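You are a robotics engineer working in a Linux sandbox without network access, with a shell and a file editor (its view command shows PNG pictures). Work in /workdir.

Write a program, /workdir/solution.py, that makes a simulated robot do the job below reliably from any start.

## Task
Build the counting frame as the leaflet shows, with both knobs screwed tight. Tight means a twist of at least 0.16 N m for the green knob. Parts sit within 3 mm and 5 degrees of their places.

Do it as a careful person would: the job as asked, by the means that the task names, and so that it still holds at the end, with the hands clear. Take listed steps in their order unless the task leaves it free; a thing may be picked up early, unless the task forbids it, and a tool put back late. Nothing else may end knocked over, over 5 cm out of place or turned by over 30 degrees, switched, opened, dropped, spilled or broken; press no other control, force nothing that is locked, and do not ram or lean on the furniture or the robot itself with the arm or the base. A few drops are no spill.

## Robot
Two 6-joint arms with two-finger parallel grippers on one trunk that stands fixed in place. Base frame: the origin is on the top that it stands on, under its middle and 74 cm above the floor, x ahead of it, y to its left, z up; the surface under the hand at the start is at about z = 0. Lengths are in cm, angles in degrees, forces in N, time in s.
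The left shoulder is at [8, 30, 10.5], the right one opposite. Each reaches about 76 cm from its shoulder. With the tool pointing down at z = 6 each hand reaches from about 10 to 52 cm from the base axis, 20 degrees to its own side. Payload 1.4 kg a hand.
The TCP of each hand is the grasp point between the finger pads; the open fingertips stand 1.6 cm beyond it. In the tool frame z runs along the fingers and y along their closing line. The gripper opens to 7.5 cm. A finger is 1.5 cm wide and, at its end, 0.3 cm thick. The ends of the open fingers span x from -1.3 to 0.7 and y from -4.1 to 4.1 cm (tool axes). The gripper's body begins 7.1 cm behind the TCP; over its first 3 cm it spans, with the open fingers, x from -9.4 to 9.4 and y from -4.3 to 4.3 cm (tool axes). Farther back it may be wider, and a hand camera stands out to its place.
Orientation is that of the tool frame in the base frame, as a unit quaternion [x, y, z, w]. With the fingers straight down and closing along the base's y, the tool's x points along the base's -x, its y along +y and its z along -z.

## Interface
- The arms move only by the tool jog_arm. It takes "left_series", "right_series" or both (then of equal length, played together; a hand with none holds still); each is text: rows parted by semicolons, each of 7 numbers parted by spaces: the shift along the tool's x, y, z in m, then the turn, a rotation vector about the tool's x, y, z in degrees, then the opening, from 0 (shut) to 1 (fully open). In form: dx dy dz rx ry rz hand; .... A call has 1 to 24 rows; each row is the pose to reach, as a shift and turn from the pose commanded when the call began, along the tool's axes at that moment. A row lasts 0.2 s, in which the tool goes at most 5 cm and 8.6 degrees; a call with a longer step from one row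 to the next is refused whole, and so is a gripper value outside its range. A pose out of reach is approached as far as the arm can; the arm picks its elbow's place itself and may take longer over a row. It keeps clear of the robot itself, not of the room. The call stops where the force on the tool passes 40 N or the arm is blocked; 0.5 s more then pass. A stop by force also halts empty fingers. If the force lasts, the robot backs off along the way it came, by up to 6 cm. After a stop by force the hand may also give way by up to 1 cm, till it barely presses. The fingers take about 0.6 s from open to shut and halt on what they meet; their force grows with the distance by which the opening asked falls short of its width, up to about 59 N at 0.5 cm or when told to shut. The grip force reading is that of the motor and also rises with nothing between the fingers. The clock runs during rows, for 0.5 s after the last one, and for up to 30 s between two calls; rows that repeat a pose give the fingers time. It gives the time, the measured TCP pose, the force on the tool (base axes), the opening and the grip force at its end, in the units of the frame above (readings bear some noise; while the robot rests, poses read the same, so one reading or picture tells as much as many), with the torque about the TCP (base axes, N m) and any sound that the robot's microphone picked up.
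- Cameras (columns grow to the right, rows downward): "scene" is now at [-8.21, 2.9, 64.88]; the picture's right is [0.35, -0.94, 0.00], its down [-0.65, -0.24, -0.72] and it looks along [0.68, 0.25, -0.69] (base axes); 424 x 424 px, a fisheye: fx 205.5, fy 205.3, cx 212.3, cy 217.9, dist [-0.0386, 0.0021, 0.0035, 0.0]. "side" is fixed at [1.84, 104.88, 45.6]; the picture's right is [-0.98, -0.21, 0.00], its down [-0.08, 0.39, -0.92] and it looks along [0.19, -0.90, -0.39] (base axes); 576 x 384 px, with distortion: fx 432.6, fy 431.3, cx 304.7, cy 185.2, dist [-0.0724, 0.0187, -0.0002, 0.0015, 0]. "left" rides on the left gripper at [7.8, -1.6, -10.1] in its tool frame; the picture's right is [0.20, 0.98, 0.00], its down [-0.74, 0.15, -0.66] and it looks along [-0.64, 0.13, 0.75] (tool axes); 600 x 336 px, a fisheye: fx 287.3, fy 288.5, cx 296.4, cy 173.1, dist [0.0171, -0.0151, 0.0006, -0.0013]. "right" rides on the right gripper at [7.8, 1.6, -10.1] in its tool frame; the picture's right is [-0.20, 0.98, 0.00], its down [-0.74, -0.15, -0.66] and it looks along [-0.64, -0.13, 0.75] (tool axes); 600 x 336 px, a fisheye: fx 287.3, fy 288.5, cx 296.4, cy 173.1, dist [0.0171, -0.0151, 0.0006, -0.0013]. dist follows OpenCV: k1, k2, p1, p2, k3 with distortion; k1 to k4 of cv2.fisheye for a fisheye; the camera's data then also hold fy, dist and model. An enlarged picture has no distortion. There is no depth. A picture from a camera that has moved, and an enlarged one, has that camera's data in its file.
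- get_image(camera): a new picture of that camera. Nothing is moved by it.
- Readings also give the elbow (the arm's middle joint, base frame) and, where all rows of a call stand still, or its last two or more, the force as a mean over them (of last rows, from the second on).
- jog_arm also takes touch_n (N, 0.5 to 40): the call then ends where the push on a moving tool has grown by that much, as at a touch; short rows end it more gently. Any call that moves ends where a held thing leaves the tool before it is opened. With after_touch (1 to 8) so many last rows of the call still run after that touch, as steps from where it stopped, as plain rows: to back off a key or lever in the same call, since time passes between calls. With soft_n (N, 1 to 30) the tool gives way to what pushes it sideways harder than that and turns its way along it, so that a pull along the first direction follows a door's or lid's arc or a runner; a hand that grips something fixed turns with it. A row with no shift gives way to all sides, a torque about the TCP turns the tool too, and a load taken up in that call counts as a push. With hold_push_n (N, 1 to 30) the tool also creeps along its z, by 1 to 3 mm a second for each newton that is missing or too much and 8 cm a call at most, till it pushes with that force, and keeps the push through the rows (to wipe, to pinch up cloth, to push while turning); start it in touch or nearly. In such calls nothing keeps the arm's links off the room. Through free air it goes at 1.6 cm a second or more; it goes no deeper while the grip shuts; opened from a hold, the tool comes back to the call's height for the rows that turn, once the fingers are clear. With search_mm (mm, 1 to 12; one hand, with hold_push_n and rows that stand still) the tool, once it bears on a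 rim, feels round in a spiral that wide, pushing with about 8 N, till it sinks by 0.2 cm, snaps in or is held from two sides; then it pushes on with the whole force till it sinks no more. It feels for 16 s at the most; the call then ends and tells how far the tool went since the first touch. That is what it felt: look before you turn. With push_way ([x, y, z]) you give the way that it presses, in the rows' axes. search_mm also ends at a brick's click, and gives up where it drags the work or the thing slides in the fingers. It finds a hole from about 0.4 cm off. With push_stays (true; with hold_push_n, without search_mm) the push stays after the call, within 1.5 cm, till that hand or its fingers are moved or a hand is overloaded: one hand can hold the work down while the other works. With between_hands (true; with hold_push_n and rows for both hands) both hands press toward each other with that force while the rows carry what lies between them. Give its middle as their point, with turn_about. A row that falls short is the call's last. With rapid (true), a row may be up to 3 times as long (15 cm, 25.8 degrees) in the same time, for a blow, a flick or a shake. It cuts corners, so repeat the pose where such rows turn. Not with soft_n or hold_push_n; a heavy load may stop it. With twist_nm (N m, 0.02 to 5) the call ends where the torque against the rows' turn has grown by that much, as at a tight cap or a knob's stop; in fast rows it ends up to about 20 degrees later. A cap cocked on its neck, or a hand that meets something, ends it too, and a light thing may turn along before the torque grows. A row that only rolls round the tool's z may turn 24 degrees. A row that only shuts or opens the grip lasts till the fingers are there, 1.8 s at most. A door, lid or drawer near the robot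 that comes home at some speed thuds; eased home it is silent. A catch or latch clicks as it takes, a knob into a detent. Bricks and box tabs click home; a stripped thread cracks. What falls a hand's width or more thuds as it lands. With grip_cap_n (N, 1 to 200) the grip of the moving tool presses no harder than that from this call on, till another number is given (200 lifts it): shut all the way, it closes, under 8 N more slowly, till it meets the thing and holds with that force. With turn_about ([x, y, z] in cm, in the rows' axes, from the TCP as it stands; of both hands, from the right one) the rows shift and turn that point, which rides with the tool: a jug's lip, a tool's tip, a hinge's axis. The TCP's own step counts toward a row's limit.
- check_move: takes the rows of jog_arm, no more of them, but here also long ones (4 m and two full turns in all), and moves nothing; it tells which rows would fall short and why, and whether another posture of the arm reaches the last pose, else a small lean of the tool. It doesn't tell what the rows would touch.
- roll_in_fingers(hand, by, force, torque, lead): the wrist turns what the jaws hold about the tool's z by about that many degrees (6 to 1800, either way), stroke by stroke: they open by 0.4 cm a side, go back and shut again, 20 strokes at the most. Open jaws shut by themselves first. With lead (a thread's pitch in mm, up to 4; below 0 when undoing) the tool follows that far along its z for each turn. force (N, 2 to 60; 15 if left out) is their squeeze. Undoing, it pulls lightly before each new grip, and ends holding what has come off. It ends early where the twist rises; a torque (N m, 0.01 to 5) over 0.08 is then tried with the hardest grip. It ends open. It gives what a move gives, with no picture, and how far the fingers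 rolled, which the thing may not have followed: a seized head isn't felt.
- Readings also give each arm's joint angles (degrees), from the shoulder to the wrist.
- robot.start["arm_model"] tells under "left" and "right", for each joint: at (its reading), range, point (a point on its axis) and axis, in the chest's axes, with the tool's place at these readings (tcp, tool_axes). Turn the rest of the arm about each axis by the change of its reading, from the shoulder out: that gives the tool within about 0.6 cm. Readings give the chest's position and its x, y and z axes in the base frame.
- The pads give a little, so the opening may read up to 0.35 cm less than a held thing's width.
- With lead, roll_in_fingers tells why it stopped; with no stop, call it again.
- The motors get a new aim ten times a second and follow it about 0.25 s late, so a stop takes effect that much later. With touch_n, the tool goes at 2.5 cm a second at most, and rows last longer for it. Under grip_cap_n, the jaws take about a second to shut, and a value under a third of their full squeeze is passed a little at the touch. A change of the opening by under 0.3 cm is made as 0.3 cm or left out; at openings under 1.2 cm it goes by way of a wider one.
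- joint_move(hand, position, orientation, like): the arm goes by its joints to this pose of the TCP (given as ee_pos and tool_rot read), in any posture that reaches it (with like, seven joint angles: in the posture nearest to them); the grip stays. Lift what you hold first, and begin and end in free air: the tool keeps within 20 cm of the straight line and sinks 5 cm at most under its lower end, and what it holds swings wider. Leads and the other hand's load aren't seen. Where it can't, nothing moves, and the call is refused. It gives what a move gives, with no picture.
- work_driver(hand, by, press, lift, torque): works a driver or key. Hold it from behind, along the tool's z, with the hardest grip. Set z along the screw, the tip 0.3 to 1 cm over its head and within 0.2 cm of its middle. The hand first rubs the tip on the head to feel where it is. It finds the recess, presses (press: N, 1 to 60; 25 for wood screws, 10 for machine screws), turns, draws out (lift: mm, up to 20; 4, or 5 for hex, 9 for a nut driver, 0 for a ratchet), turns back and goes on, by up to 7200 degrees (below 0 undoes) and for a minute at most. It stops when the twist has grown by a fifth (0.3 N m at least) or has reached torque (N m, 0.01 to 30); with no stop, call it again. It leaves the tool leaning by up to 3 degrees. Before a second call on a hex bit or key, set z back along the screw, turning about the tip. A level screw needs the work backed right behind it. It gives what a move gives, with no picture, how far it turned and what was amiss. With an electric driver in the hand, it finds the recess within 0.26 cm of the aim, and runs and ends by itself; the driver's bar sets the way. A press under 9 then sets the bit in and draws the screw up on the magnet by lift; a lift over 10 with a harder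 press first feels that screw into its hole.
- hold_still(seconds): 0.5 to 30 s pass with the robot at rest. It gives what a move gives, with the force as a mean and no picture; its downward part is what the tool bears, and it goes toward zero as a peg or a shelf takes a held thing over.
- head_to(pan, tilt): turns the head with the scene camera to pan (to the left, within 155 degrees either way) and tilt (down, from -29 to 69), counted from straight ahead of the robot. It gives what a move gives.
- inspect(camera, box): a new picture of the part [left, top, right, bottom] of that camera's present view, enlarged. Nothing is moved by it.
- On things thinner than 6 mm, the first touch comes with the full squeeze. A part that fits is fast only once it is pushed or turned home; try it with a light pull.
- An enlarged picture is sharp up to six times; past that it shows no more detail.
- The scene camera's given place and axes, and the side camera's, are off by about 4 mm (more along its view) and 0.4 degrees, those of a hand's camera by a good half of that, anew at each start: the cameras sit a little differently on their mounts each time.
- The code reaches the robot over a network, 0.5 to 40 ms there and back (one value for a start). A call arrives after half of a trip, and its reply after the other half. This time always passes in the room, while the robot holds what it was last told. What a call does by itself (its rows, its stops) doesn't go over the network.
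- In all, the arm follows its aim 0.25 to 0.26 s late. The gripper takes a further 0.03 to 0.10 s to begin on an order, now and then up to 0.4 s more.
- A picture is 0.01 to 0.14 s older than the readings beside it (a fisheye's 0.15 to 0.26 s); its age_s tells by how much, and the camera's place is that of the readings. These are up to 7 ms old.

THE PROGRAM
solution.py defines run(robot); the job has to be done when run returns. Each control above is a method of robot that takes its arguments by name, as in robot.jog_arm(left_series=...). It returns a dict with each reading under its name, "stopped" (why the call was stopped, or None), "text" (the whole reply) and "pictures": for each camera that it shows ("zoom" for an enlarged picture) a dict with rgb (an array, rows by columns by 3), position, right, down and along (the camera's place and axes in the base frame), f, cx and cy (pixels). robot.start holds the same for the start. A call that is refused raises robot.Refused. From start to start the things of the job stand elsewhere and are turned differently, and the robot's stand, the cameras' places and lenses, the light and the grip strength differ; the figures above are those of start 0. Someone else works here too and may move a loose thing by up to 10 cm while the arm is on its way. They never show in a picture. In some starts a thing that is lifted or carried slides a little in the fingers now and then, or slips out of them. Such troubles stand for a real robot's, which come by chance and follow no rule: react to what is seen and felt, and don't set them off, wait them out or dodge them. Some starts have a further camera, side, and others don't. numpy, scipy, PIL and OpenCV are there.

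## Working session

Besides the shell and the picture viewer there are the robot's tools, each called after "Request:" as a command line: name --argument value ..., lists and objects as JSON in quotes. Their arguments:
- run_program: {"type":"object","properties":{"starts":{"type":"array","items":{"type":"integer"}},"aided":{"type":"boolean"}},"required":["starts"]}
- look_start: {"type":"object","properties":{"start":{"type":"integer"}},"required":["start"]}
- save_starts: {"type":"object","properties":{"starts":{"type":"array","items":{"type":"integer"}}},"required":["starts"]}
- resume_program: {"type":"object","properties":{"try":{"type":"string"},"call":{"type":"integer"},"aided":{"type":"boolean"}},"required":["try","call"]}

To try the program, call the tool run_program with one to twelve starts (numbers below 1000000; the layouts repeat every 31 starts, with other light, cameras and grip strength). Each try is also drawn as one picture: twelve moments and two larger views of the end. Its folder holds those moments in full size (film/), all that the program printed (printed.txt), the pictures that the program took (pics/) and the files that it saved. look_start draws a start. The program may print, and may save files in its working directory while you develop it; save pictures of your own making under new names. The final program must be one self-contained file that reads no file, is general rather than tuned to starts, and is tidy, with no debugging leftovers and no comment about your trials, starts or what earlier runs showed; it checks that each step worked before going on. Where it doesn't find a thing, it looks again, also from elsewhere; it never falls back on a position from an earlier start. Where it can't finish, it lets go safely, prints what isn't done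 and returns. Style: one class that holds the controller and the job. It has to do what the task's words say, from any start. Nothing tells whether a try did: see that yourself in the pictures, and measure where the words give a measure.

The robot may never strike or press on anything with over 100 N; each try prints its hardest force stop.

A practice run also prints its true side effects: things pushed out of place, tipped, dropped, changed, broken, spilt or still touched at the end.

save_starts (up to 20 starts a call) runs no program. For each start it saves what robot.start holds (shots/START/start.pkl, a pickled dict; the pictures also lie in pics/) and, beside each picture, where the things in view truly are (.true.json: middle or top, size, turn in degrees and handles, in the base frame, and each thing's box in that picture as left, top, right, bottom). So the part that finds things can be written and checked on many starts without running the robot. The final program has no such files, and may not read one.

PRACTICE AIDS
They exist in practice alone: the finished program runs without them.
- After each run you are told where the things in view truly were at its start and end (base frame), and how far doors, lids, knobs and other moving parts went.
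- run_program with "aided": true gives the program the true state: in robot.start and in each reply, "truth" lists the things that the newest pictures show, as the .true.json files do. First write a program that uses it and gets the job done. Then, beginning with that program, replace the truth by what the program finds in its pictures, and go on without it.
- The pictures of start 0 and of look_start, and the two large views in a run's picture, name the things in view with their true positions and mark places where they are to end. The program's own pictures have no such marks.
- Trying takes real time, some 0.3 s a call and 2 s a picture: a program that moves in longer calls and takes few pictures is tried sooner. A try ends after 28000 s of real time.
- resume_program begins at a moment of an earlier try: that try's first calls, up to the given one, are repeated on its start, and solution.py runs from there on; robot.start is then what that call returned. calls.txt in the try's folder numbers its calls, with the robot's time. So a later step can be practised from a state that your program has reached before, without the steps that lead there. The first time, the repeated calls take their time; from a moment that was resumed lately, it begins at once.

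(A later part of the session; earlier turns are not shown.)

```bash
cd /workdir; cat src/f_handle.py src/g_survey.py
```

```text
    # ---- Choosing grips ------------------------------------------------------------------

    def rate(self, hand, poses, opening, ignore):
        """The cost of each row of tool poses, by reach, room and ease. Infinite where it cannot be done."""
        shoulder = self.arms[hand]['points'][0]
        offset = poses[:, 0, :3, 3] - shoulder
        roll = (heading(poses[:, 0, :3, 1]) - 90 - heading(offset) + 180) % 360 - 180
        costs = np.where((np.abs(roll) < 125) & (np.linalg.norm(offset, axis=1) < 70), (roll / 70) ** 2, np.inf)
        margins, gaps = np.full(len(poses), 99.0), np.full(len(poses), 99.0)
        for column in range(poses.shape[1]):
            open_ = np.flatnonzero(np.isfinite(costs))
            if not len(open_):
                return costs
            angles, margin = self.solve(hand, poses[open_, column])
            margins[open_] = np.minimum(margins[open_], margin)
            gaps[open_] = np.minimum(gaps[open_], self.clearance(hand, angles, opening, None, ignore, alone=True))
            costs[(margins < 0) | (gaps < 0.1)] = np.inf
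        return costs + 2 * np.exp(-np.maximum(margins, 0) / 4) + 4 * np.exp(-np.maximum(gaps, 0) / 0.5)

    def holds(self, hand, kind, frame, grips, name=None):
        """For each grip, the best tool pose that holds a part at a pose and lifts it from there, and its cost."""
        tools = frame @ upright([0, 0, 0], np.array(HANDLING[kind]['spins'], float)) @ grips[:, None]
        rows = np.stack([tools, pose(LIFT * UP) @ tools, tools @ pose([0, 0, -3])], 2)
        costs = self.rate(hand, rows.reshape(-1, 3, 4, 4), HANDLING[kind]['opening'], (name, 'table', 'tray'))
        costs = costs.reshape(tools.shape[:2])
        return tools[np.arange(len(tools)), costs.argmin(1)], costs.min(1)

    def options(self, kind, frame, name=None):
        """The tool poses and the costs of holding a part at a pose, by hand and grip."""
        tools, costs = zip(*(self.holds(hand, kind, frame, HANDLING[kind]['grips'], name) for hand in HANDS))
        return np.array(tools), np.array(costs)

    @staticmethod
    def cheapest(kind, costs):
        """The hand and the grip that cost least, as an index, and that cost. Upright and central grips are liked."""
        grips = HANDLING[kind]['grips']
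        tilts = np.degrees(np.arccos(-grips[:, 2, 2]))
        costs = costs + ((tilts - 14) / 25) ** 2 + 0.2 * np.abs(carry(grips, SEAT)[:, 0])
        index = np.unravel_index(costs.argmin(), costs.shape)
        return index, costs[index]

    def arc(self, hand, point, grip, name=None):
        """The longest clockwise run of azimuths through which a hand can turn a knob at a point."""
        azimuths = heading(point - self.arms[hand]['points'][0]) + np.arange(108, -109, -6)
        tools = upright(point, azimuths) @ grip
        rows = np.stack([tools, pose(1.8 * UP) @ tools], 1)
        free = np.flatnonzero(np.isfinite(self.rate(hand, rows, HANDLING['knob']['opening'], (name,))))
        return azimuths[max(np.split(free, np.flatnonzero(np.diff(free) > 1) + 1), key=len)]

    def arc_costs(self, point, name=None):
        """The costs of turning a knob at a point, by hand and grip."""
        sizes = np.array([[len(self.arc(hand, point, grip, name)) if grip[2, 2] > -0.95 and grip[0, 2] > 0 else 0
                           for grip in HANDLING['knob']['grips']] for hand in HANDS])
        return np.where(sizes > 10, (20 / np.maximum(sizes, 1)) ** 2 - 0.5, np.inf)

    def room(self, name, frames):
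        """How far a thing's footprint would be from all else on the table, at each of some poses."""
        part = SHAPES[self.things[name]['kind']][0]
        spans = [np.linspace(-half, half, int(half) + 2) for half in part['half'][:2]]
        points = carry(frames, lattice(*spans, [0])) * [1, 1, 0] + 0.2 * UP
        return np.min([self.distance(frame, solid_, points).min(1) for other, frame, solid_ in self.placed_solids()
                       if other != name and self.things[other]['parent'] is None], axis=0)

    def free_spots(self, name):
        """Poses on the bare table for a part, those handiest for both arms first."""
        kind = self.things[name]['kind']
        places = lattice(np.arange(12, 46, 3), np.arange(-39, 40, 3), [-SHAPES[kind][0]['points'][:, 2].min()])
        yaws = np.arange(0.0, 180, 20) if kind == 'rail' else np.zeros(1)
        spots = upright(np.repeat(places, len(yaws), 0), np.tile(yaws, len(places)))
        radii = np.array([np.linalg.norm(spots[:, :2, 3] - self.arms[hand]['points'][0, :2], axis=1) for hand in HANDS])
        gaps = self.room(name, spots)
        order = np.argsort(np.hypot(*(radii - 30)) - 2 * np.minimum(gaps, 5) + 4 * self.random.random(len(spots)))
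        return spots[order[gaps[order] > 1.5]]

    # ---- Handling ------------------------------------------------------------------------

    def park(self, hand):
        posture = WAITING if self.arms[hand]['held'] else PARKED
        if np.abs(self.true_angles(hand) - posture).max() > 10:
            self.travel(hand, posture)

    def look(self, hand, points=None):
        """Updates the filter from a hand's camera and then, enlarged round some points, from it and the head's."""
        self.track(self.picture(hand))
        if points is not None:
            self.track(self.picture(hand, points))
            self.track(self.head_view(points))

    def poise(self, hand, aim, height, spots, within):
        """Lines the hand up at a height over a tool pose, so that the shoulder alone will lower it there.

        The pose is asked of aim after each look; spots are the points of the tool's frame that must be in line.
        Returns the shoulder's angle at that pose and the TCP's way for a degree of it.
        """
        for looks in range(5):
            posture = self.line(hand, aim(), 5)[-1]
            points = carry(self.where(hand), spots)
            lever = np.linalg.norm(self.levers(hand, self.where(hand)[:3, 3])[1])
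            raised = posture - SHOULDER * height / lever
            if looks == 4 or looks and self.astray(hand, posture, points) < 1.5 * within:
                return posture[1], lever
            if not looks or np.abs(raised - self.true_angles(hand)).max() > 0.8:
                self.follow(hand, self.subdivide(hand, [self.true_angles(hand), raised], 0.8))
            self.settle(hand, posture, carry(self.where(hand), spots), within)
            self.look(hand, (carry(aim(), spots)[:, None] + [[3, 3, 3], [-3, -3, -3]]).reshape(-1, 3))

    def arrive(self, hand, goal):
        """Takes the open hand the last short way to a tool pose."""
        self.glide(hand, goal, 0.6)
        posture, seat = self.line(hand, goal, 5)[-1], [carry(goal, SEAT)]
        if self.astray(hand, posture, seat) > 0.18:
            self.settle(hand, posture, seat, 0.12)
        if abs(posture[1] - self.true_angles(hand)[1]) * np.linalg.norm(self.levers(hand, seat[0])[1]) > 0.18:
            self.nod(hand, posture[1])

    def approach(self, hand, name, tool):
        """Sets the open fingers round a thing, with the tool at a pose that follows the thing's estimate."""
        kind = self.things[name]['kind']
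        self.park(HANDS[hand == 'left'])
        self.arms[hand]['opening'] = HANDLING[kind]['opening']
        spot = carry(inverse(self.where(name)) @ tool, SEAT)
        doubts = {'base' if self.things[name]['parent'] == 'base' else name: NUDGE}

        def aim(back):
            return pose(carry(self.where(name), spot), tool[:3, :3]) @ pose(-SEAT - back * UP)

        self.travel(hand, aim(4.5))
        self.watch(hand, doubts)
        self.glide(hand, aim(2))
        self.watch(hand, doubts)
        self.arrive(hand, aim(0))

    def shut(self, hand, name):
        width = HANDLING[self.things[name]['kind']]['width']
        self.set_opening(hand, 0)
        if abs(self.width(hand) - width) > 0.15 + 0.1 * width:
            raise Trouble(f'the {hand} hand has not got hold of the {name}')

    def take(self, hand, name, tool):
        """Grips a part with the tool at a pose, and lifts it."""
        self.approach(hand, name, tool)
        self.look(hand)
        self.shut(hand, name)
        self.arms[hand].update(held=name, origin=self.where(name))
        self.attach(name, hand)
        # The fingers centre what they shut on.
        seat = self.where(hand) @ pose(SEAT)
        spot = carry(inverse(self.where(name)), seat[:3, 3]) * UP
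        self.loosen(name, [0.05, 0.5, 0.1, 2, 1, 2], seat)
        offsets = {'rod': ([0, 0, 0], [0, 0, -10]), 'rail': ([-10, 0, 0], [10, 0, 0], [0, 0, -5])}
        for offset in offsets.get(self.things[name]['kind'], ([0, 0, 0],)):
            self.pin(name, spot + offset, hand, [0, 0, 0], [FREE, 0.05 + 0.01 * np.linalg.norm(offset), FREE])
        self.glide(hand, pose(LIFT * UP) @ self.where(hand), 0.6)
        self.watch(hand, {name: SLIDE})

    def tool_for(self, hand, goal, plan):
        """The tool pose that gives the held part a pose; the part may turn about its z to suit the planned tool pose."""
        kind, local = self.load(hand)
        spin = heading(plan[:3, 1]) - heading((goal @ inverse(local))[:3, 1])
        return goal @ upright([0, 0, 0], 180 * round(spin / 180) if kind == 'rail' else spin) @ inverse(local)

    def best_put(self, hand, goal):
        """The best tool pose for giving the held part a pose, or None."""
        kind, local = self.load(hand)
        tools, costs = self.holds(hand, kind, goal, inverse(local)[None])
        return tools[0] if np.isfinite(costs[0]) else None

    def release(self, hand):
        name = self.arms[hand]['held']
        self.attach(name, None)
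        self.arms[hand].update(held=None, engaged=False)
        self.set_opening(hand, HANDLING[self.things[name]['kind']]['opening'])

    def back_off(self, hand):
        self.glide(hand, self.where(hand) @ pose([0, 0, -3]))

    def set_down(self, hand, spots):
        """Stands the held part on the first of some spots that the hand can reach."""
        name = self.arms[hand]['held']
        for spot in spots[:60]:
            plan = self.best_put(hand, spot)
            if plan is not None:
                break
        else:
            raise Trouble(f'there is no place to set the {name} down')
        self.travel(hand, pose(LIFT * UP) @ plan)
        self.watch(hand, {name: SLIDE})
        self.glide(hand, self.tool_for(hand, pose(-0.1 * UP) @ spot, plan), 0.4)
        self.release(hand)
        frame = self.where(name)
        self.put(name, self.things[name]['kind'], upright([*frame[:2, 3], spot[2, 3]], heading(frame[:3, 0])),
                 [0.3, 0.3, 0.03, 0, 0, 1])
        self.back_off(hand)
        self.look(hand)

    def put_back(self, hand):
        """Stands the held part where it was taken from, or else on the bare table."""
        self.set_down(hand, [self.arms[hand]['origin'], *self.free_spots(self.arms[hand]['held'])])

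    def fetch(self, names, put_costs):
        """Gets one of some like parts into a hand with a grip that suits its place. Returns that hand.

        The costs at the place are given by hand and grip. If no hand can do it all, the part goes by way of the table.
        """
        if not names:
            raise Trouble('a part is missing')
        for hand, arm in self.arms.items():
            if arm['held'] in names:
                self.loosen(arm['held'], 2 * np.array(SLIDE), self.where(hand))
                self.watch(hand, {arm['held']: SLIDE})
                return hand
        kind = self.things[names[0]]['kind']
        put_costs = put_costs + self.setbacks * self.random.random(put_costs.shape)     # to try other grips
        takes = [self.options(kind, self.where(name), name) for name in names]
        choices = [self.cheapest(kind, costs + put_costs) for _, costs in takes]
        i = np.argmin([cost for _, cost in choices])
        index, cost = choices[i]
        if np.isfinite(cost):
            self.take(HANDS[index[0]], names[i], takes[i][0][index])
            return HANDS[index[0]]
        i = np.argmin([costs.min() for _, costs in takes])
        if kind != 'rod' and np.isfinite(put_costs.min() + takes[i][1].min()):
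            for spot in self.free_spots(names[i])[:60]:
                between = self.options(kind, spot, names[i])[1]
                index, cost = self.cheapest(kind, takes[i][1] + between)
                if np.isfinite(cost) and self.cheapest(kind, between + put_costs)[1] < put_costs.min() + 3:
                    self.take(HANDS[index[0]], names[i], takes[i][0][index])
                    self.set_down(HANDS[index[0]], [spot])
                    return self.fetch([names[i]], put_costs)
        raise Trouble(f'no hand can bring the {names[i]} to its place')

    def enter(self, hand, goal, plan, spots, press):
        """Sets the held part onto or into its mate, which it first touches at the pose that goal gives.

        From there press takes over, with what poise has returned, and tells whether the part has gone in.
        """
        name = self.arms[hand]['held']
        if plan is None:
            raise Trouble(f'the {hand} hand cannot bring the {name} to its place')
        offset = np.zeros(3)

        def aim():
            return pose(offset) @ self.tool_for(hand, goal(), plan)

        self.park(HANDS[hand == 'left'])
        self.travel(hand, pose(1.8 * UP) @ aim())
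        self.watch(hand, {name: SLIDE, 'base': NUDGE})
        # The hand's camera judges distance least well, so further tries lie nearer to it and farther from it.
        ahead = unit((self.where(hand + ' eye') - self.where(hand))[:3, 3] * [1, 1, 0])
        aside = np.cross(UP, ahead)
        for offset in (0 * ahead, 0 * ahead, 0.22 * ahead, -0.22 * ahead, 0.22 * aside, -0.22 * aside):
            lowering = self.poise(hand, aim, 0.9, carry(self.things[name]['pose'], spots), 0.06)
            self.arms[hand]['engaged'] = True
            if press(*lowering):
                return
            self.glide(hand, pose((aim()[2, 3] + 1.2 - self.where(hand)[2, 3]) * UP) @ self.where(hand), 0.4)
            self.arms[hand]['engaged'] = False
            self.watch(hand, {name: SLIDE, 'base': NUDGE})
        raise Trouble(f'the {name} does not go in')

    def slide_in(self, hand, goal, depth, spots):
        """Enters the held part at the pose that goal gives, and lowers it from there by a depth."""
        name, plan = self.arms[hand]['held'], self.best_put(hand, pose(-depth * UP) @ goal())

        def press(angle, lever):
            if self.nod(hand, angle + 1.0 / lever) > 0.6:
                return False
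            self.glide(hand, self.tool_for(hand, pose(-(depth + 0.2) * UP) @ goal(), plan), 0.3)
            self.look(hand)
            return self.where(name)[2, 3] < goal()[2, 3] - depth + 0.45

        self.enter(hand, goal, plan, spots, press)

    # ---- Finding the things --------------------------------------------------------------

    def chart(self, views):
        """Pieces views from one place together into a plan of the table's plane, with a map for each paint."""
        camera = self.where(views[0]['eye'] + ' eye')
        xs, ys = np.meshgrid(np.arange(-12, 80, CHART_STEP), np.arange(-78, 86, CHART_STEP))
        points = np.dstack([xs, ys, np.zeros_like(xs)])
        ahead = unit(points - camera[:3, 3]) @ camera[:3, 2] > 0.45
        paints = {pattern['paint']: np.zeros(xs.shape, np.float32) for pattern in PATTERNS.values()}
        for view in sorted(views, key=lambda view: view['focal'][0]):
            pixels = self.project(view, camera, points)
            seen = ahead & np.all((pixels > 1) & (pixels < view['size'] - 2), axis=2)
            for paint, image in paints.items():
                image[seen] = self.sample(self.paint_map(view, paint), pixels)[seen]
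        return dict(eye=camera[:3, 3], corner=points[0, 0, :2], paints=paints, screened=np.zeros(xs.shape, np.float32))

    @staticmethod
    def on_chart(chart, points):
        """The pixels of a chart at which points appear."""
        eye = chart['eye']
        scale = eye[2] / np.maximum(eye[2] - points[:, 2:], 1)
        return (eye[:2] + scale * (points[:, :2] - eye[:2]) - chart['corner']) / CHART_STEP

    def blank_out(self, chart, name):
        """Marks what a thing covers on a chart as neither here nor there.

        Things may reach up in front of the leaflet, so it only rules out the places that it screens.
        """
        for part in SHAPES[self.things[name]['kind']]:
            grown = part['middle'] + (part['points'] - part['middle']) * (1 + 0.3 / part['half'])
            hull = cv2.convexHull(self.on_chart(chart, carry(self.where(name), grown)).round().astype(np.int32))
            covered = cv2.fillConvexPoly(np.zeros(chart['paints']['wood'].shape, np.uint8), hull, 1) > 0
            if name == 'leaflet':
                chart['screened'][covered] = 1
            else:
                for image in chart['paints'].values():
                    image[covered] = np.minimum(image[covered], 0.2)

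    def match(self, chart, pattern):
        """The pose on the table at which a pattern fits a chart best, and how well it fits, up to 1."""
        corner, step, size = np.array([-4.0, -60.0, 0]), 0.4, (160, 325)

        def total(image, points, weights):
            origins = self.on_chart(chart, points)
            scales = self.on_chart(chart, points + [step, 0, 0])[:, 0] - origins[:, 0]
            return sum(weight * cv2.warpAffine(image, np.array([[k, 0, u], [0, k, v]]), size,
                                               flags=cv2.INTER_LINEAR | cv2.WARP_INVERSE_MAP)
                       for weight, k, (u, v) in zip(np.float32(weights), scales, origins))

        best, screened = (-1.0, None), total(chart['screened'], corner[None] + UP, [1])
        for yaw in pattern['yaws']:
            points = carry(upright(corner, yaw), pattern['points'])
            score = total(chart['paints'][pattern['paint']], points, pattern['weights']) - screened
            _, _, _, cell = cv2.minMaxLoc(cv2.GaussianBlur(score, (0, 0), 0.7))
            if score[cell[::-1]] > best[0]:
                best = (float(score[cell[::-1]]), upright(corner + step * np.append(cell, 0), yaw) @ pattern['rest'])
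        return best

    def wanting(self):
        """The kinds of which some have not been found."""
        return [kind for kind, count in STOCK.items() if len(self.named(kind)) < count or kind in self.adrift]

    def find_things(self, views):
        """Enters in the filter those of the wanting things that some views from one place show."""
        chart = self.chart(views)
        for name, thing in self.things.items():
            if thing['kind'] in STOCK and not {name, thing['parent']} & self.adrift:
                self.blank_out(chart, name)
        for kind in STOCK:
            while kind in self.wanting():
                fit, frame = self.match(chart, PATTERNS[kind])
                if fit < PATTERNS[kind]['least']:
                    break
                name = self.spare_name(kind)
                if name in self.things and frame[:3, 0] @ self.where(name)[:3, 0] < 0:
                    frame = frame @ upright([0, 0, 0], 180)
                self.put(name, kind, frame, PATTERNS[kind]['spread'])
                self.adrift.discard(name)
                if name == 'base':
                    self.read_base()
                for covering in [name] + (self.fitted() if name == 'base' else []):
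                    self.blank_out(chart, covering)
        for view in views:
            self.track(view)

    def survey(self):
        """With the arms out of the way, finds anew all that stands on the table; with a part in hand, just the base."""
        for hand in HANDS:
            self.park(hand)
        for name in self.named(*HANDLING):
            if name != 'base' and self.things[name]['parent'] is None and not self.carrying():
                del self.things[name]
        self.adrift = {'base'} & set(self.things)
        self.turn_head([35, 5, 0])
        tiles = [lattice([x - 15, x + 15], [y - 21, y + 21], [0]) for x in (17, 43) for y in (-35, 5, 45)]
        self.find_things([self.picture('scene')] + [self.picture('scene', tile) for tile in tiles])
        self.place_stands()
        for swing, hand in product((0, -40, 35), [hand for hand in HANDS if not self.arms[hand]['held']]):
            if set(self.wanting()) <= {'leaflet'}:
                break
            self.travel(hand, np.array([swing, 0, 62, 84, 90, 0.0]))
            self.look(hand)
            self.find_things([self.picture(hand)])
            self.place_stands()
            self.park(hand)
        if 'base' in self.wanting():
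            raise Trouble('the base was not found')

    def place_stands(self):
        """Puts the rods' holder and the beads' tray under their parts, unless they stand there already."""
        for stand, kinds in (('holder', ['rod']), ('tray', COLOURS)):
            points = np.array([self.where(name)[:3, 3] for name in self.named(*kinds) if not self.things[name]['parent']])
            if stand not in self.things and len(points) > 0.8 * sum(STOCK[kind] for kind in kinds):
                middle, sides, yaw = cv2.minAreaRect(points[:, :2].astype(np.float32))
                self.things[stand] = dict(kind=stand, parent=None, pose=upright([*middle, 0], yaw + 90 * (sides[0] < sides[1])))

    def read_base(self):
        """Finds out from the head's view which parts are on the base, and which way round it stands."""
        view = self.picture('scene', self.corners('base'))
        support = self.track(view)
        if self.belief(*support.get('base', (0, 0))) < 0.3:
            raise Trouble('the base is not seen clearly')
        for name in self.fitted():
            if self.belief(*support.get(name, (0, 0))) < 0.18:
                del self.things[name]
        if not self.fitted():
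            self.read_digits(view)
        for kind, x, z in self.vacant():
            if kind not in self.wanting():
                break
            name = self.spare_name(kind)
            self.put_on_base(name, kind, x, z)
            if not self.shows(view, name):
                del self.things[name]
                break
        for kind, x, _ in self.vacant():
            if kind == 'knob':
                self.turned[x] = 0
                self.tight.discard(x)

    def read_digits(self, view):
        """Turns the base's frame so that the digits are on its -y side."""
        camera, solids, inks = self.where('scene eye'), self.placed_solids(), []
        for side in (-1, 1):
            patches = [lattice(x + np.linspace(-0.6, 0.6, 9), side * np.linspace(2.1, 3.3, 9), [PLATE_TOP + 0.1]) for _, _, x in ROWS]
            points = carry(self.where('base'), np.vstack(patches))
            points = points[~self.hidden(camera[:3, 3], points + 0.2 * UP, solids, -1)]
            levels = self.sample(view['level'], self.project(view, camera, points)[None])
            inks.append(np.percentile(levels, 75) - np.percentile(levels, 8))
        if inks[1] > inks[0]:
            half_turn = upright([0, 0, 0], 180)
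            self.things['base']['pose'] = self.things['base']['pose'] @ half_turn
            signs = np.ones(len(self.cov))
            signs[self.slots['base']] = [-1, -1, 1, -1, -1, 1]
            self.cov = self.cov * np.outer(signs, signs)
```

```bash
cd /workdir; cat src/h_job.py
```

```text
    # ---- The steps -----------------------------------------------------------------------

    def on_base(self, x, z):
        return self.where('base') @ pose([x, 0, z])

    def seat(self, hand, x, z):
        """Lets go of the held part, which is now on the base. Returns its name."""
        name = self.arms[hand]['held']
        self.release(hand)
        self.put_on_base(name, self.things[name]['kind'], x, z)
        self.loosen('base', CREEP)
        return name

    def leave(self, hand, name):
        """Backs off from a part and makes sure that it is in its place."""
        self.back_off(hand)
        if not self.shows(self.picture(hand), name) and not self.shows(self.head_view(self.corners('base')), name):
            raise Trouble(f'the {name} is not seen in its place')

    def share_rods(self, holes):
        """The least cost of taking the loose rods to some holes, and the rod that then goes to the first."""
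        takes = {rod: self.options('rod', self.where(rod), rod)[1] for rod in self.loose('rod')}
        puts = [self.options('rod', self.on_base(x, HOLE_FLOOR))[1] for x in holes]
        return min((np.mean([min(self.cheapest('rod', takes[rod] + put)[1], 99) for rod, put in zip(order, puts)]), order[0])
                   for order in permutations(takes))

    def empty_holes(self):
        return [x for kind, x, _ in self.vacant() if kind == 'rod']

    def fit_rod(self, _, x, z):
        rods = self.loose('rod')
        if rods and not self.carrying():
            rods = [self.share_rods(self.empty_holes())[1]]
        hand = self.fetch(rods, self.options('rod', self.on_base(x, z))[1])
        self.slide_in(hand, lambda: self.on_base(x, PLATE_TOP), PLATE_TOP - z, [[0, 0, 0]])
        self.leave(hand, self.seat(hand, x, z))

    def thread_bead(self, colour, x, z):
        rod = self.fitted('rod', x=x)[0]

        def on_top():
            return pose(carry(self.where(rod), [0, 0, ROD_LENGTH + BEAD_HEIGHT / 2]))

        hand = self.fetch(self.loose(colour), self.options(colour, pose(-THREADED * UP) @ on_top())[1])
        self.slide_in(hand, on_top, THREADED, [[0, 0, -BEAD_HEIGHT / 2]])
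        self.loosen(rod, HANDLING['rod']['play'])
        self.leave(hand, self.seat(hand, x, z))

    def fit_rail(self, _, x, z):
        hand = self.fetch(self.loose('rail'), self.options('rail', self.on_base(x, z))[1])
        self.slide_in(hand, lambda: self.on_base(x, STUD_TOP), STUD_TOP - z, [[-POST_X, 0, 0], [POST_X, 0, 0]])
        self.leave(hand, self.seat(hand, x, z))

    def swing(self, hand, point, grip, azimuths, **options):
        """Turns the hand about the vertical through a point."""
        return self.follow(hand, self.solve(hand, upright(point, azimuths) @ grip)[0], **options)

    def start_knob(self, _, x, z):
        hand = self.fetch(self.loose('knob'), self.arc_costs(self.on_base(x, KNOB_SEATED)[:3, 3]))
        name = self.arms[hand]['held']
        grip = inverse(self.things[name]['pose'])
        grip = upright([0, 0, 0], 90 - heading(grip[:3, 1])) @ grip
        azimuths = self.arc(hand, self.on_base(x, z)[:3, 3], grip)

        def touching():
            return self.on_base(x, STUD_TOP + KNOB_HEIGHT / 2)

        def screw_on(angle, lever):
            self.nod(hand, angle + 0.4 / lever)
            point = touching()[:3, 3]
            self.swing(hand, point - 0.5 * UP, grip, azimuths[3:], push=3)
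            self.watch(hand, {name: SLIDE, 'base': NUDGE})
            if self.where(name)[2, 3] < point[2] - 0.28:
                return True
            self.swing(hand, point + 0.5 * UP, grip, np.append(azimuths[-1], azimuths[::-1]))      # and farther back
            return False

        plan = upright(touching()[:3, 3], azimuths[2]) @ grip if len(azimuths) > 8 else None
        self.enter(hand, touching, plan, [[0, 0, -KNOB_HEIGHT / 2]], screw_on)
        point = self.where(name)[:3, 3]
        self.swing(hand, point, grip, azimuths[-1:])
        self.seat(hand, x, point[2])
        self.turned[x] = azimuths[2] - azimuths[-1]
        self.swing(hand, point, grip, azimuths[:len(azimuths) // 2:-1])
        self.leave(hand, name)

    def wind(self, hand, x, grip, azimuths, idle):
        """Turns the gripped knob through one stroke, or till it is tight. Returns the azimuth at which it has ended.

        The hand bears down, so that the table holds the base. Near the seat it goes in steps and reads the twist
        after each, against the readings in idle, to which it adds.
        """
        name = self.fitted('knob', x=x)[0]
        point, azimuth = self.where(name)[:3, 3], azimuths[0]
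        while x not in self.tight and azimuth > azimuths[-1] + 5:
            free = THREAD_ANGLE - 70 - self.turned[x]
            angle = min(azimuth - azimuths[-1], 9 if idle[-1] > np.median(idle) + 0.08 else max(free, 18))
            options = dict(push=6, rapid=True, twist_nm=0.4) if angle > 25 else dict(push=10)
            part = azimuth - np.linspace(0, angle, int(angle / (17 if angle > 25 else 6.5)) + 2)[1:]
            if not self.swing(hand, point, grip, part, **options):
                self.turned[x] = max(self.turned[x], THREAD_ANGLE - 70)
                raise Trouble(f'the {hand} hand was stopped in turning the {name}')
            azimuth, self.turned[x] = part[-1], self.turned[x] + angle
            idle.append(self.reading[hand + '_torque'][2])
            if idle[-1] > np.median(idle) + TIGHT and idle[-2] > np.median(idle) + TIGHT / 2:
                self.tight.add(x)
        self.swing(hand, point, grip, [azimuth])
        self.set_opening(hand, HANDLING['knob']['opening'])
        sunk = THREAD_PITCH * (azimuths[0] - azimuth) / 360
        self.things[name]['pose'] = pose([x, 0, max(self.things[name]['pose'][2, 3] - sunk, KNOB_SEATED)])
        self.loosen(name, [0, 0, 0.02, 0, 0, 0])
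        return azimuth

    def tighten(self, x):
        name = self.fitted('knob', x=x)[0]

        def centre():
            return self.where(name)[:3, 3]

        def swing_to(goal):
            steps = np.linspace(azimuth, goal, int(abs(goal - azimuth) / 17) + 2)[1:]
            self.swing(hand, centre(), grip, steps, ease=True, rapid=True)
            self.watch(hand, {'base': NUDGE})

        (side, choice), cost = self.cheapest('knob', 5 * self.arc_costs(centre(), name))
        if not np.isfinite(cost):
            raise Trouble(f'no hand can turn the {name}')
        hand, grip = HANDS[side], HANDLING['knob']['grips'][choice]
        azimuths = self.arc(hand, centre(), grip, name)
        azimuth, idle = np.median(azimuths), [0.12] * 3
        self.approach(hand, name, upright(centre(), azimuth) @ grip)
        while x not in self.tight and self.turned[x] < 1.6 * THREAD_ANGLE:
            azimuths = self.arc(hand, centre(), grip, name)
            if len(azimuths) < 7:
                raise Trouble(f'the {hand} hand has no room to turn the {name}')
            swing_to(azimuths[0])
            posture = self.solve(hand, upright(centre(), azimuths[0]) @ grip)[0][0]
            if self.astray(hand, posture, [centre()]) > 0.3:
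                self.settle(hand, posture, [centre()], 0.2)
            self.shut(hand, name)
            azimuth = self.wind(hand, x, grip, azimuths, idle)
        swing_to(np.median(azimuths))
        self.back_off(hand)
        if x not in self.tight:
            raise Trouble(f'the {name} does not get tight')

    # ---- The job -------------------------------------------------------------------------

    def steps_left(self):
        """What is still to be done, in order: a description, a method and its arguments for each step."""
        methods = dict(rod=self.fit_rod, rail=self.fit_rail, knob=self.start_knob)
        return ([(f'a {kind} bead' if kind in COLOURS else f'a {kind}', methods.get(kind, self.thread_bead), kind, x, z)
                 for kind, x, z in self.vacant()]
                + [('tightening a knob', self.tighten, x) for x in self.turned if x not in self.tight])

    def toil(self):
        """The cost of the hardest fitting still to come, with the base where it stands."""
        def costs():
            for x in (-POST_X, POST_X):
                yield self.cheapest('knob', self.arc_costs(self.on_base(x, KNOB_SEATED)[:3, 3]))[1]
            yield self.cheapest('rail', self.options('rail', self.on_base(0, POST_TOP))[1])[1]
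            for colour, count, x in ROWS:
                if len(self.fitted(colour)) < count:
                    yield self.cheapest(colour, self.options(colour, self.on_base(x, HOLE_FLOOR + ROD_LENGTH - 0.4))[1])[1]
            if self.empty_holes() and self.loose('rod'):
                yield self.share_rods(self.empty_holes())[0]

        worst = 0
        for cost in costs():
            worst = max(worst, cost)
            if worst > 20:
                break
        return worst

    def shift_base(self):
        """Slides the base by one of its posts to a nearby place at which the arms can do the work, if they cannot here."""
        here, start = self.toil(), self.where('base')
        if here < 4:
            return
        moves = lattice(range(-12, 13, 2), range(-12, 13, 2), range(-45, 46, 15))
        parts, grips = np.linspace(0, 1, 9)[:, None], HANDLING['base']['grips']
        best, tried = (here, None), 0
        for dx, dy, yaw in moves[np.argsort(np.linalg.norm(moves * [1, 1, 0.2], axis=1))]:
            frames = pose(start[:3, 3] + parts * [dx, dy, 0], turn(parts * yaw * UP) @ start[:3, :3])
            gaps = self.room('base', frames)
            if gaps[-1] < 1.5 or gaps.min() < min(gaps[0], 1.2) - 0.2:
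                continue
            self.things['base']['pose'] = frames[-1]
            toil = self.toil()
            self.things['base']['pose'] = start
            if toil < best[0]:
                rows = np.concatenate([frames[::2] @ grips[:, None], start @ grips[:, None] @ pose([0, 0, -4.5])], 1)
                costs = np.array([self.rate(hand, rows, HANDLING['base']['opening'], ('base',)) for hand in HANDS])
                if np.isfinite(costs.min()):
                    best = (toil, (frames, *np.unravel_index(costs.argmin(), costs.shape)))
            tried += 1
            if best[0] < 2.3 + tried / 100 or tried > 200:
                break
        if best[1] is None:
            return
        frames, side, choice = best[1]
        hand = HANDS[side]
        self.approach(hand, 'base', start @ grips[choice])
        self.shut(hand, 'base')
        tools = frames @ inverse(start) @ self.where(hand)
        self.follow(hand, self.subdivide(hand, list(self.solve(hand, tools, self.true_angles(hand))[0]), 0.8))
        self.put('base', 'base', frames[-1] @ inverse(start) @ self.where('base'), [0.5, 0.5, 0, 0, 0, 3])
        self.set_opening(hand, HANDLING['base']['opening'])
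        self.back_off(hand)
        self.survey()

    def rise(self, hand):
        """Lifts a hand straight up from among the things, leaning it outward as far as the wrist needs."""
        frame = self.where(hand)
        outward = np.cross(unit((frame[:3, 3] - self.arms[hand]['points'][0]) * [1, 1, 0]), UP)
        for height, tilt in ((18, 10), (24, 24)):
            self.glide(hand, pose([*frame[:2, 3], height], turn(tilt * outward) @ frame[:3, :3]), 1.5)

    def withdraw(self, hand):
        """Gets a hand clear of what it was working on. It keeps a part that it carries, unless that is on the base."""
        arm = self.arms[hand]
        if np.abs(self.true_angles(hand) - PARKED).max() < 10:
            return
        if arm['engaged']:
            self.release(hand)
        if not arm['held'] and arm['opening'] < 1:
            self.set_opening(hand, min(self.width(hand) + 2, FULL_OPENING))
        for goal in (pose(LIFT * UP) @ self.where(hand), self.where(hand) @ pose([0, 0, -3]))[::1 if arm['held'] else -1]:
            if self.solve(hand, goal, self.true_angles(hand))[1][0] > -2:
                self.glide(hand, goal)
                return

    def take_stock(self):
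        """Draws the hands back and looks at everything anew. After a second setback, a held part is put back first."""
        for hand, arm in self.arms.items():
            self.withdraw(hand)
            if self.setbacks > 1 and arm['held'] and self.load(hand)[0] != 'rod':
                self.put_back(hand)
        self.survey()
        if not self.fitted('rail') and not self.carrying():
            self.shift_base()

    def attempt(self, action, *arguments):
        """Does something and tells whether it has worked."""
        try:
            action(*arguments)
            return True
        except (Trouble, self.robot.Refused) as trouble:
            print(f'Setback: {trouble}.')
            return False

    def work(self, surveyed=False):
        """Takes the steps in turn. It takes stock at first, after each setback and at the end."""
        for _ in range(60):
            if self.setbacks > 5:
                return
            if not surveyed:
                worked = surveyed = self.attempt(self.take_stock)
                if worked and not self.steps_left():
                    return
            else:
                worked = self.attempt(*self.steps_left()[0][1:])
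                surveyed = worked and bool(self.steps_left())
                if worked:
                    self.setbacks = 0
            self.setbacks += not worked

    def build(self):
        for hand in HANDS:
            self.track(self.picture(hand), [hand + ' finger+', hand + ' finger-'])
            self.attempt(self.rise, hand)
        self.work()
        self.finish()

    def finish(self):
        """Lets go of what is still held, takes the hands away and tells how the job stands."""
        for hand, arm in self.arms.items():
            self.attempt(self.withdraw, hand)
            if arm['held']:
                self.attempt(self.put_back, hand)
            self.attempt(self.park, hand)
        left = [description for description, *_ in self.steps_left()]
        print('Not done: ' + ', '.join(left) + '.' if left else 'The counting frame is built.')
```

```bash
cd /workdir; cat src/d_vision.py
```

```text
    # ---- Pictures ------------------------------------------------------------------------

    def make_view(self, eye, picture):
        rgb = picture['rgb'].astype(np.float32)
        axes = np.array([picture['right'], picture['down'], picture['along']]).T
        red, green, blue = np.log(cv2.GaussianBlur(rgb, (0, 0), 0.8) + 12).transpose(2, 0, 1)
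        greenness, warmth = 2 * green - red - blue, red - blue
        if eye in self.lenses:
            tint = self.lenses[eye]['tint']
        else:
            grey = (np.abs(greenness) < 0.12) & (warmth < 0.08) & (warmth > -0.3) & (green > 3.9)
            tint = float(np.median(greenness[grey])) if grey.sum() > 500 else 0.0
        return dict(eye=eye, rgb=rgb, sharp=cv2.GaussianBlur(rgb, (0, 0), 0.7), soft=cv2.GaussianBlur(rgb, (0, 0), 3.5),
                    given=pose(picture['position'], turn(turn_vector(axes))),
                    focal=np.array([picture['f'], picture.get('fy', picture['f'])]),
                    centre=np.array([picture['cx'], picture['cy']]), size=np.array(rgb.shape[1::-1]),
                    fisheye=picture['dist'] if picture.get('model') == 'fisheye' else None,
                    tint=tint, greenness=greenness - tint, warmth=warmth, level=green, paints={})

    def picture(self, eye, points=None):
        """A new view from a camera: all of it, or enlarged round some points."""
        if points is None:
            picture = self.robot.get_image(camera=eye)['pictures'][eye]
        else:
            lens = self.lenses[eye]
            pixels = self.project(lens, self.where(eye + ' eye'), np.reshape(points, (-1, 3)))
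            pixels = np.clip(pixels, 0, lens['size'])
            half = np.clip(np.ptp(pixels, axis=0).max() / 2 + 10, lens['size'].max() / 12, lens['size'].min() / 2 - 1)
            middle = np.clip((pixels.min(0) + pixels.max(0)) / 2, half, lens['size'] - half)
            box = [int(value) for value in np.concatenate([middle - half, middle + half])]
            picture = self.robot.inspect(camera=eye, box=box)['pictures']['zoom']
        view = self.make_view(eye, picture)
        if eye == 'scene':
            self.head = view['given']
        else:
            arm = self.arms[eye]
            arm['angles'] = self.motor_angles(eye, view['given'] @ inverse(arm['mount']), arm['angles'])
        return view

    def turn_head(self, point):
        offset = np.asarray(point) - self.head[:3, 3]
        pan, tilt = heading(offset), np.degrees(np.arctan2(-offset[2], np.hypot(*offset[:2])))
        if unit(offset) @ self.head[:3, 2] < np.cos(np.radians(12)):
            self.take_reading(self.robot.head_to(pan=float(pan), tilt=float(min(tilt, 68))))
            self.take_reading(self.robot.hold_still(seconds=0.5))
            self.picture('scene')
            self.loosen('scene eye', [0.02, 0.02, 0.02, 0.03, 0.03, 0.03])

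    def head_view(self, points):
        self.turn_head((np.min(points, axis=0) + np.max(points, axis=0)) / 2)
        return self.picture('scene', points)

    @staticmethod
    def project(lens, camera, points):
        local = (points - camera[:3, 3]) @ camera[:3, :3]
        if lens['fisheye'] is None:
            return lens['centre'] + lens['focal'] * local[..., :2] / np.maximum(local[..., 2:], 1e-3)
        radius = np.linalg.norm(local[..., :2], axis=-1, keepdims=True) + 1e-9
        angle = np.arctan2(radius, local[..., 2:])
        bent = angle * np.polyval(np.append(lens['fisheye'][::-1], 1), np.minimum(angle ** 2, 2))
        return lens['centre'] + lens['focal'] * local[..., :2] / radius * bent

    @staticmethod
    def sample(image, pixels):
        grid = pixels.reshape(-1, pixels.shape[-2], 2).astype(np.float32)
        values = cv2.remap(image, grid, None, cv2.INTER_LINEAR, borderMode=cv2.BORDER_REPLICATE)
        return values.reshape(pixels.shape[:-1] + image.shape[2:])

    @staticmethod
    def paint_map(view, paint):
        """How well each pixel's colour fits a paint, from 0 to 1."""
        if paint not in view['paints']:
            def rise(values, low, high):
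                return np.clip((values - low) / (high - low), 0, 1)
            green, warm, level = view['greenness'], view['warmth'], view['level']
            view['paints'][paint] = {
                'wood': lambda: rise(green, 0.0, 0.07) * rise(green, 0.45, 0.3) * rise(warm, 0.08, 0.2),
                'red': lambda: rise(green, -0.2, -0.4) * rise(warm, 0.15, 0.4),
                'yellow': lambda: rise(green, 0.2, 0.4) * rise(warm, 0.3, 0.6),
                'blue': lambda: rise(warm, -0.3, -0.55),
                'green': lambda: rise(green, 0.2, 0.45) * rise(warm, 0.35, 0.15),
                'dark': lambda: rise(np.abs(green), 0.25, 0.12) * rise(warm, 0.3, 0.15) * rise(level, 5.1, 4.8),
                'steel': lambda: rise(np.abs(green), 0.25, 0.12) * rise(warm, 0.2, 0.05),
                'hole': lambda: rise(cv2.blur(level, (45, 45)) - level, 0.1, 0.4),
                'white': lambda: rise(np.abs(green), 0.12, 0.06) * rise(warm, 0.2, 0.1) * rise(level, 4.6, 4.85),
            }[paint]().astype(np.float32)
        return view['paints'][paint]

    # ---- Tracking by outlines ------------------------------------------------------------

    def placed_solids(self):
        frames = {name: self.where(name) for name in self.things}
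        return [(name, frames[name], part) for name, thing in self.things.items() for part in SHAPES[thing['kind']]]

    @staticmethod
    def hidden(eye, points, solids, owners):
        """Which points lie behind one of the solids, other than the one that they belong to."""
        result = np.zeros(len(points), bool)
        rays = points - eye
        lengths = np.linalg.norm(rays, axis=1)
        for index, (_, frame, part) in enumerate(solids):
            if part['flat']:
                continue
            middle = carry(frame, part['middle']) - eye
            near = np.linalg.norm(np.cross(rays, middle), axis=1) < (np.linalg.norm(part['half']) + 0.2) * lengths
            near = np.flatnonzero(near & ~result & (owners != index))
            planes = part['planes']
            room = 0.06 - planes[:, :3] @ carry(inverse(frame), eye) - planes[:, 3]
            slopes = rays[near] @ frame[:3, :3] @ planes[:, :3].T + 1e-9
            enter = np.where(slopes < 0, room / slopes, 0).max(1)
            leave = np.where(slopes > 0, room / slopes, 9).min(1)
            result[near] = (enter < leave) & (enter < 1)
        return result

    def behind_arms(self, eye, points):
        """Which points lie behind an arm or the body of a hand."""
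        balls = np.vstack([np.hstack([limbs, tool[:, :BODY_BALLS]])[0]
                           for limbs, tool in (self.arm_balls(hand, self.true_angles(hand)) for hand in HANDS)])
        centres, radii = balls[:, :3] - eye, balls[:, 3]
        squares, along = np.sum(centres ** 2, axis=1), unit(points - eye) @ centres.T
        between = (along > 0) & (along < np.linalg.norm(points - eye, axis=1)[:, None]) & (squares > (radii + 3) ** 2)
        return np.any(between & (squares - along ** 2 < radii ** 2), axis=1)

    def outline(self, view, names, spacing=5):
        """Points on the visible outlines of things, with their outward directions and their owners."""
        camera = self.where(view['eye'] + ' eye')
        eye = camera[:3, 3]
        solids = self.placed_solids()
        found = [np.zeros((0, 7))]
        for index, (name, frame, part) in enumerate(solids):
            if name not in names or part['paint'] is None:
                continue
            corners = carry(frame, part['points'])
            rays = unit(corners - eye)
            ahead = unit(rays.mean(0))
            if (rays @ ahead).min() < 0.1 or (rays @ camera[:3, 2]).max() < 0.3:
                continue
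            across = unit(np.cross(ahead, [0.31, 0.53, 0.79]))
            flat = rays @ np.array([across, np.cross(ahead, across)]).T / (rays @ ahead)[:, None]
            ring = cv2.convexHull((1000 * flat).astype(np.float32), returnPoints=False)[:, 0]
            after = np.roll(ring, -1)
            run = np.append(0, np.cumsum(np.linalg.norm(rays[after] - rays[ring], axis=1))) * view['focal'][0]
            count = int(np.clip(run[-1] / spacing, 12, 1500))
            at = np.interp((np.arange(count) + 0.5) * run[-1] / count, run, np.arange(len(run)))
            side = at.astype(int)
            first, second = corners[ring[side]], corners[after[side]]
            weight = (at - side) / np.linalg.norm(second - eye, axis=1)
            weight /= weight + (1 - at + side) / np.linalg.norm(first - eye, axis=1)
            outward = unit(np.cross(first - eye, second - eye))
            outward *= -np.sign(outward @ ahead)[:, None]
            found.append(np.column_stack([first + weight[:, None] * (second - first), outward, np.full(count, index)]))
        found = np.vstack(found)
        pixels = self.project(view, camera, found[:, :3])
        found = found[np.all((pixels > 4) & (pixels < view['size'] - 5), axis=1)
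                      & (unit(found[:, :3] - eye) @ camera[:3, 2] > 0.45)]
        owners = found[:, 6].astype(int)
        edge = dict(points=found[:, :3], outward=found[:, 3:6], owners=owners,
                    names=np.array([name for name, _, _ in solids])[owners],
                    paints=np.array([str(part['paint']) for _, _, part in solids])[owners])
        nearer = 0.5 * np.array([part['flat'] for _, _, part in solids])[owners, None] * unit(eye - edge['points'])
        seen = ~self.hidden(eye, edge['points'] + nearer, solids, owners) & ~self.behind_arms(eye, edge['points'])
        return {key: values[seen] for key, values in edge.items()}

    def linearise(self, view, edge):
        """The outline's pixels, their outward normals, and how the filter's errors would move them."""
        camera, points = self.where(view['eye'] + ' eye'), edge['points']
        pixels = self.project(view, camera, points)
        slopes = np.stack([(self.project(view, camera, points + 1e-4 * axis) - pixels) * 1e4 for axis in np.eye(3)], 2)
        along = unit((slopes @ np.cross(edge['outward'], points - camera[:3, 3])[..., None])[..., 0])
        normals = np.column_stack([-along[:, 1], along[:, 0]])
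        normals *= np.sign(np.einsum('ni,nij,nj->n', normals, slopes, edge['outward']))[:, None]
        by_twist = np.concatenate([slopes, np.cross(points[:, None], slopes)], 2)
        flow = np.zeros((len(points), 2, len(self.cov)))
        own = self.sway(view['eye'] + ' eye')
        for name in set(edge['names']):
            flow[edge['names'] == name] = by_twist[edge['names'] == name] @ (self.sway(name) - own)
        return pixels, normals, flow

    def paint_at(self, view, paints, pixels):
        """The fit of each outline point's paint at its row of pixels."""
        values = np.zeros(pixels.shape[:-1], np.float32)
        for paint in set(paints):
            values[paints == paint] = self.sample(self.paint_map(view, paint), pixels[paints == paint])
        return values

    def search(self, view, names, root):
        """Tries out many likely errors and returns those under which the outlines fit the colours best."""
        edge = self.outline(view, names)
        if len(edge['points']) < 8:
            return np.zeros(len(root))
        chosen = self.random.permutation(len(edge['points']))[:350]
        edge = {key: values[chosen] for key, values in edge.items()}
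        pixels, normals, flow = self.linearise(view, edge)
        _, sizes, modes = np.linalg.svd(flow.reshape(-1, len(root)) @ root, full_matrices=False)
        sizes = sizes / np.sqrt(len(pixels))
        modes = root @ modes[:min(8, np.sum(sizes > 1.2))].T
        count = modes.shape[1]
        if not count:
            return np.zeros(len(root))
        moves = (flow @ modes).astype(np.float32)
        best, spread = np.zeros((1, count)), 1.4 * (sizes[:count] / sizes[0]) ** 0.5
        for scale in (1, 0.5, 0.25, 0.12, 0.06):
            tries = best[self.random.integers(len(best), size=700)]
            tries = np.vstack([best, tries + self.random.normal(size=tries.shape) * scale * spread])
            shifted = pixels[:, None] + (moves @ tries.T.astype(np.float32)).transpose(0, 2, 1)
            step = max(2.5, 0.25 * scale * sizes[0]) * normals[:, None]
            fit = self.paint_at(view, edge['paints'], shifted - step) - self.paint_at(view, edge['paints'], shifted + step)
            score = 60 * fit.mean(0) - 0.5 * np.sum(tries ** 2, axis=1)
            best, spread = tries[np.argsort(-score)[:12]], 1.4 * (sizes[0] / sizes[:count]) ** 0.5
        return modes @ best[0]

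    def find_edges(self, view, edge, pixels, normals, reach, size):
        """Along each normal, the offset of the likeliest edge and how far it can be trusted."""
        offsets = np.arange(-np.ceil(reach.max()) - 1, np.ceil(reach.max()) + 1.1, 0.5)

        def line(shift):
            return pixels[:, None] + (offsets + shift)[..., None] * normals[:, None]

        along = 1.5 * np.column_stack([-normals[:, 1], normals[:, 0]])[:, None]
        sharp, soft = (sum(self.sample(image, line(0.5) + side * along) - self.sample(image, line(-0.5) + side * along)
                           for side in (-1, 0, 1)) / 3 for image in (view['sharp'], view['soft']))
        change = sharp - soft
        change = 2.5 * change - 1.5 * change.mean(2, keepdims=True)
        strength = 1.35 * np.linalg.norm(change, axis=2) / (self.sample(view['soft'], line(0)).mean((1, 2))[:, None] + 20)
        strength *= np.sum(sharp * (sharp - soft), axis=2) > 0
        # Lacquer mirrors the room at its rim and shows its colour only farther in.
        rim = np.where(np.isin(edge['paints'], LACQUERS), 0.2 * size, 0)[:, None]
        inside = np.max([self.paint_at(view, edge['paints'], line(-depth)) for depth in (2, 2 + rim / 2, 3 + rim)], axis=0)
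        paint = (inside * (1 - 0.6 * self.paint_at(view, edge['paints'], line(3))))[:, 1:-1]
        before, peak, after = strength[:, :-2], strength[:, 1:-1], strength[:, 2:]
        trust = (peak >= before) * (peak > after) * peak ** 2 / (peak ** 2 + 0.07 ** 2) * paint
        offsets = offsets[1:-1]
        pick = np.arange(len(pixels)), np.argmax(trust * peak ** 0.3 * np.exp(-(offsets / reach[:, None]) ** 2), axis=1)
        bend = np.minimum(before[pick] - 2 * peak[pick] + after[pick], -1e-6)
        return offsets[pick[1]] + np.clip(0.25 * (before[pick] - after[pick]) / bend, -0.5, 0.5), trust[pick]

    def track(self, view, names=None):
        """Updates the filter from the outlines in a view. Returns the share of each outline that was found."""
        if names is None:
            names = [name for name in self.things if name in self.slots]
        values, vectors = np.linalg.eigh(self.cov)
        root = (vectors * np.sqrt(np.abs(values)))[:, values > 1e-7]
        total = self.search(view, names, root)
        self.correct(total)
        support, count = {}, root.shape[1]
        for reach in (10, 7, 5, 3.5, 2.5, 2.5):
            edge = self.outline(view, names)
            if len(edge['points']) < 8:
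                break
            pixels, normals, flow = self.linearise(view, edge)
            rates = np.einsum('ni,nij->nj', normals, flow)
            eye = self.where(view['eye'] + ' eye')[:3, 3]
            size = view['focal'][0] / np.linalg.norm(edge['points'] - eye, axis=1)       # pixels to the cm
            scale = max(1, np.median(size) / 35)
            reach = np.minimum(np.maximum(4 * np.linalg.norm(rates @ root, axis=1), 3.5 * scale), reach * scale)
            offsets, trust = self.find_edges(view, edge, pixels, normals, reach, size)
            offsets += rates @ total
            # In any one view, each solid may look a little too large or small, and a little shifted.
            quirks = np.column_stack([np.hypot(0.35, 0.015 * size), normals * np.hypot(0.15, 0.015 * size)[:, None]])
            owned = edge['owners'][:, None] == np.unique(edge['owners'])
            design = np.hstack([rates @ root, (owned[:, :, None] * quirks[:, None]).reshape(len(pixels), -1)])
            misfit = offsets - rates @ total
            for _ in range(3):
                weights = trust / (1 + (misfit / (0.45 * reach)) ** 2) ** 2
                weighted = design.T * (weights / (0.7 ** 2 + (0.03 * size) ** 2))
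                information = weighted @ design + np.eye(len(weighted))
                solution = np.linalg.solve(information, weighted @ offsets)
                misfit = offsets - design @ solution
            self.correct(root @ solution[:count] - total)
            total = root @ solution[:count]
            self.cov = root @ np.linalg.inv(information)[:count, :count] @ root.T
            support = {str(name): (float(weights[edge['names'] == name].mean()), int(np.sum(edge['names'] == name)))
                       for name in set(edge['names'])}
        return support

    def confirm(self, view, doubts):
        """Tracks a view and makes sure that it shows some things; each may have moved by about its spread in doubts.

        Returns those of which it shows too little to tell.
        """
        before, best = self.snapshot(), (-1, None, None)
        for moved in [None, *doubts]:
            self.restore(before)
            if moved:
                self.loosen(moved, doubts[moved])
            support = self.track(view)
            support = {name: support.get(name, (0, 0)) for name in doubts}
            score = sum(self.belief(*found) for found in support.values()) + 0.08 * (moved is None)
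            if score > best[0]:
                best = (score, support, self.snapshot())
        _, support, after = best
        lost = [name for name in doubts if self.belief(*support[name]) < 0.23]
        self.restore(before if lost else after)
        if lost:
            raise Trouble(f'the {lost[0]} is not where it was')
        return [name for name in doubts if support[name][1] < 20]

    @staticmethod
    def belief(share, count):
        """The share of an outline that was found, drawn toward a middling one where few points are in view."""
        return (share * count + 0.4 * 8) / (count + 8)

    def shows(self, view, name):
        """Tracks a view and tells whether a thing is plain to see in it."""
        share, count = self.track(view).get(name, (0, 0))
        return count >= 6 and share > 0.3

    def watch(self, hand, doubts):
        """Confirms some things with a hand's camera, and the base with the head's if the hand sees little of it."""
        if 'base' in doubts:
            self.loosen('base', CREEP)
        if 'base' in self.confirm(self.picture(hand), doubts):
            self.confirm(self.head_view(self.corners('base')), {'base': doubts['base']})

    def corners(self, name):
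        return carry(self.where(name), np.vstack([part['points'] for part in SHAPES[self.things[name]['kind']]]))
```

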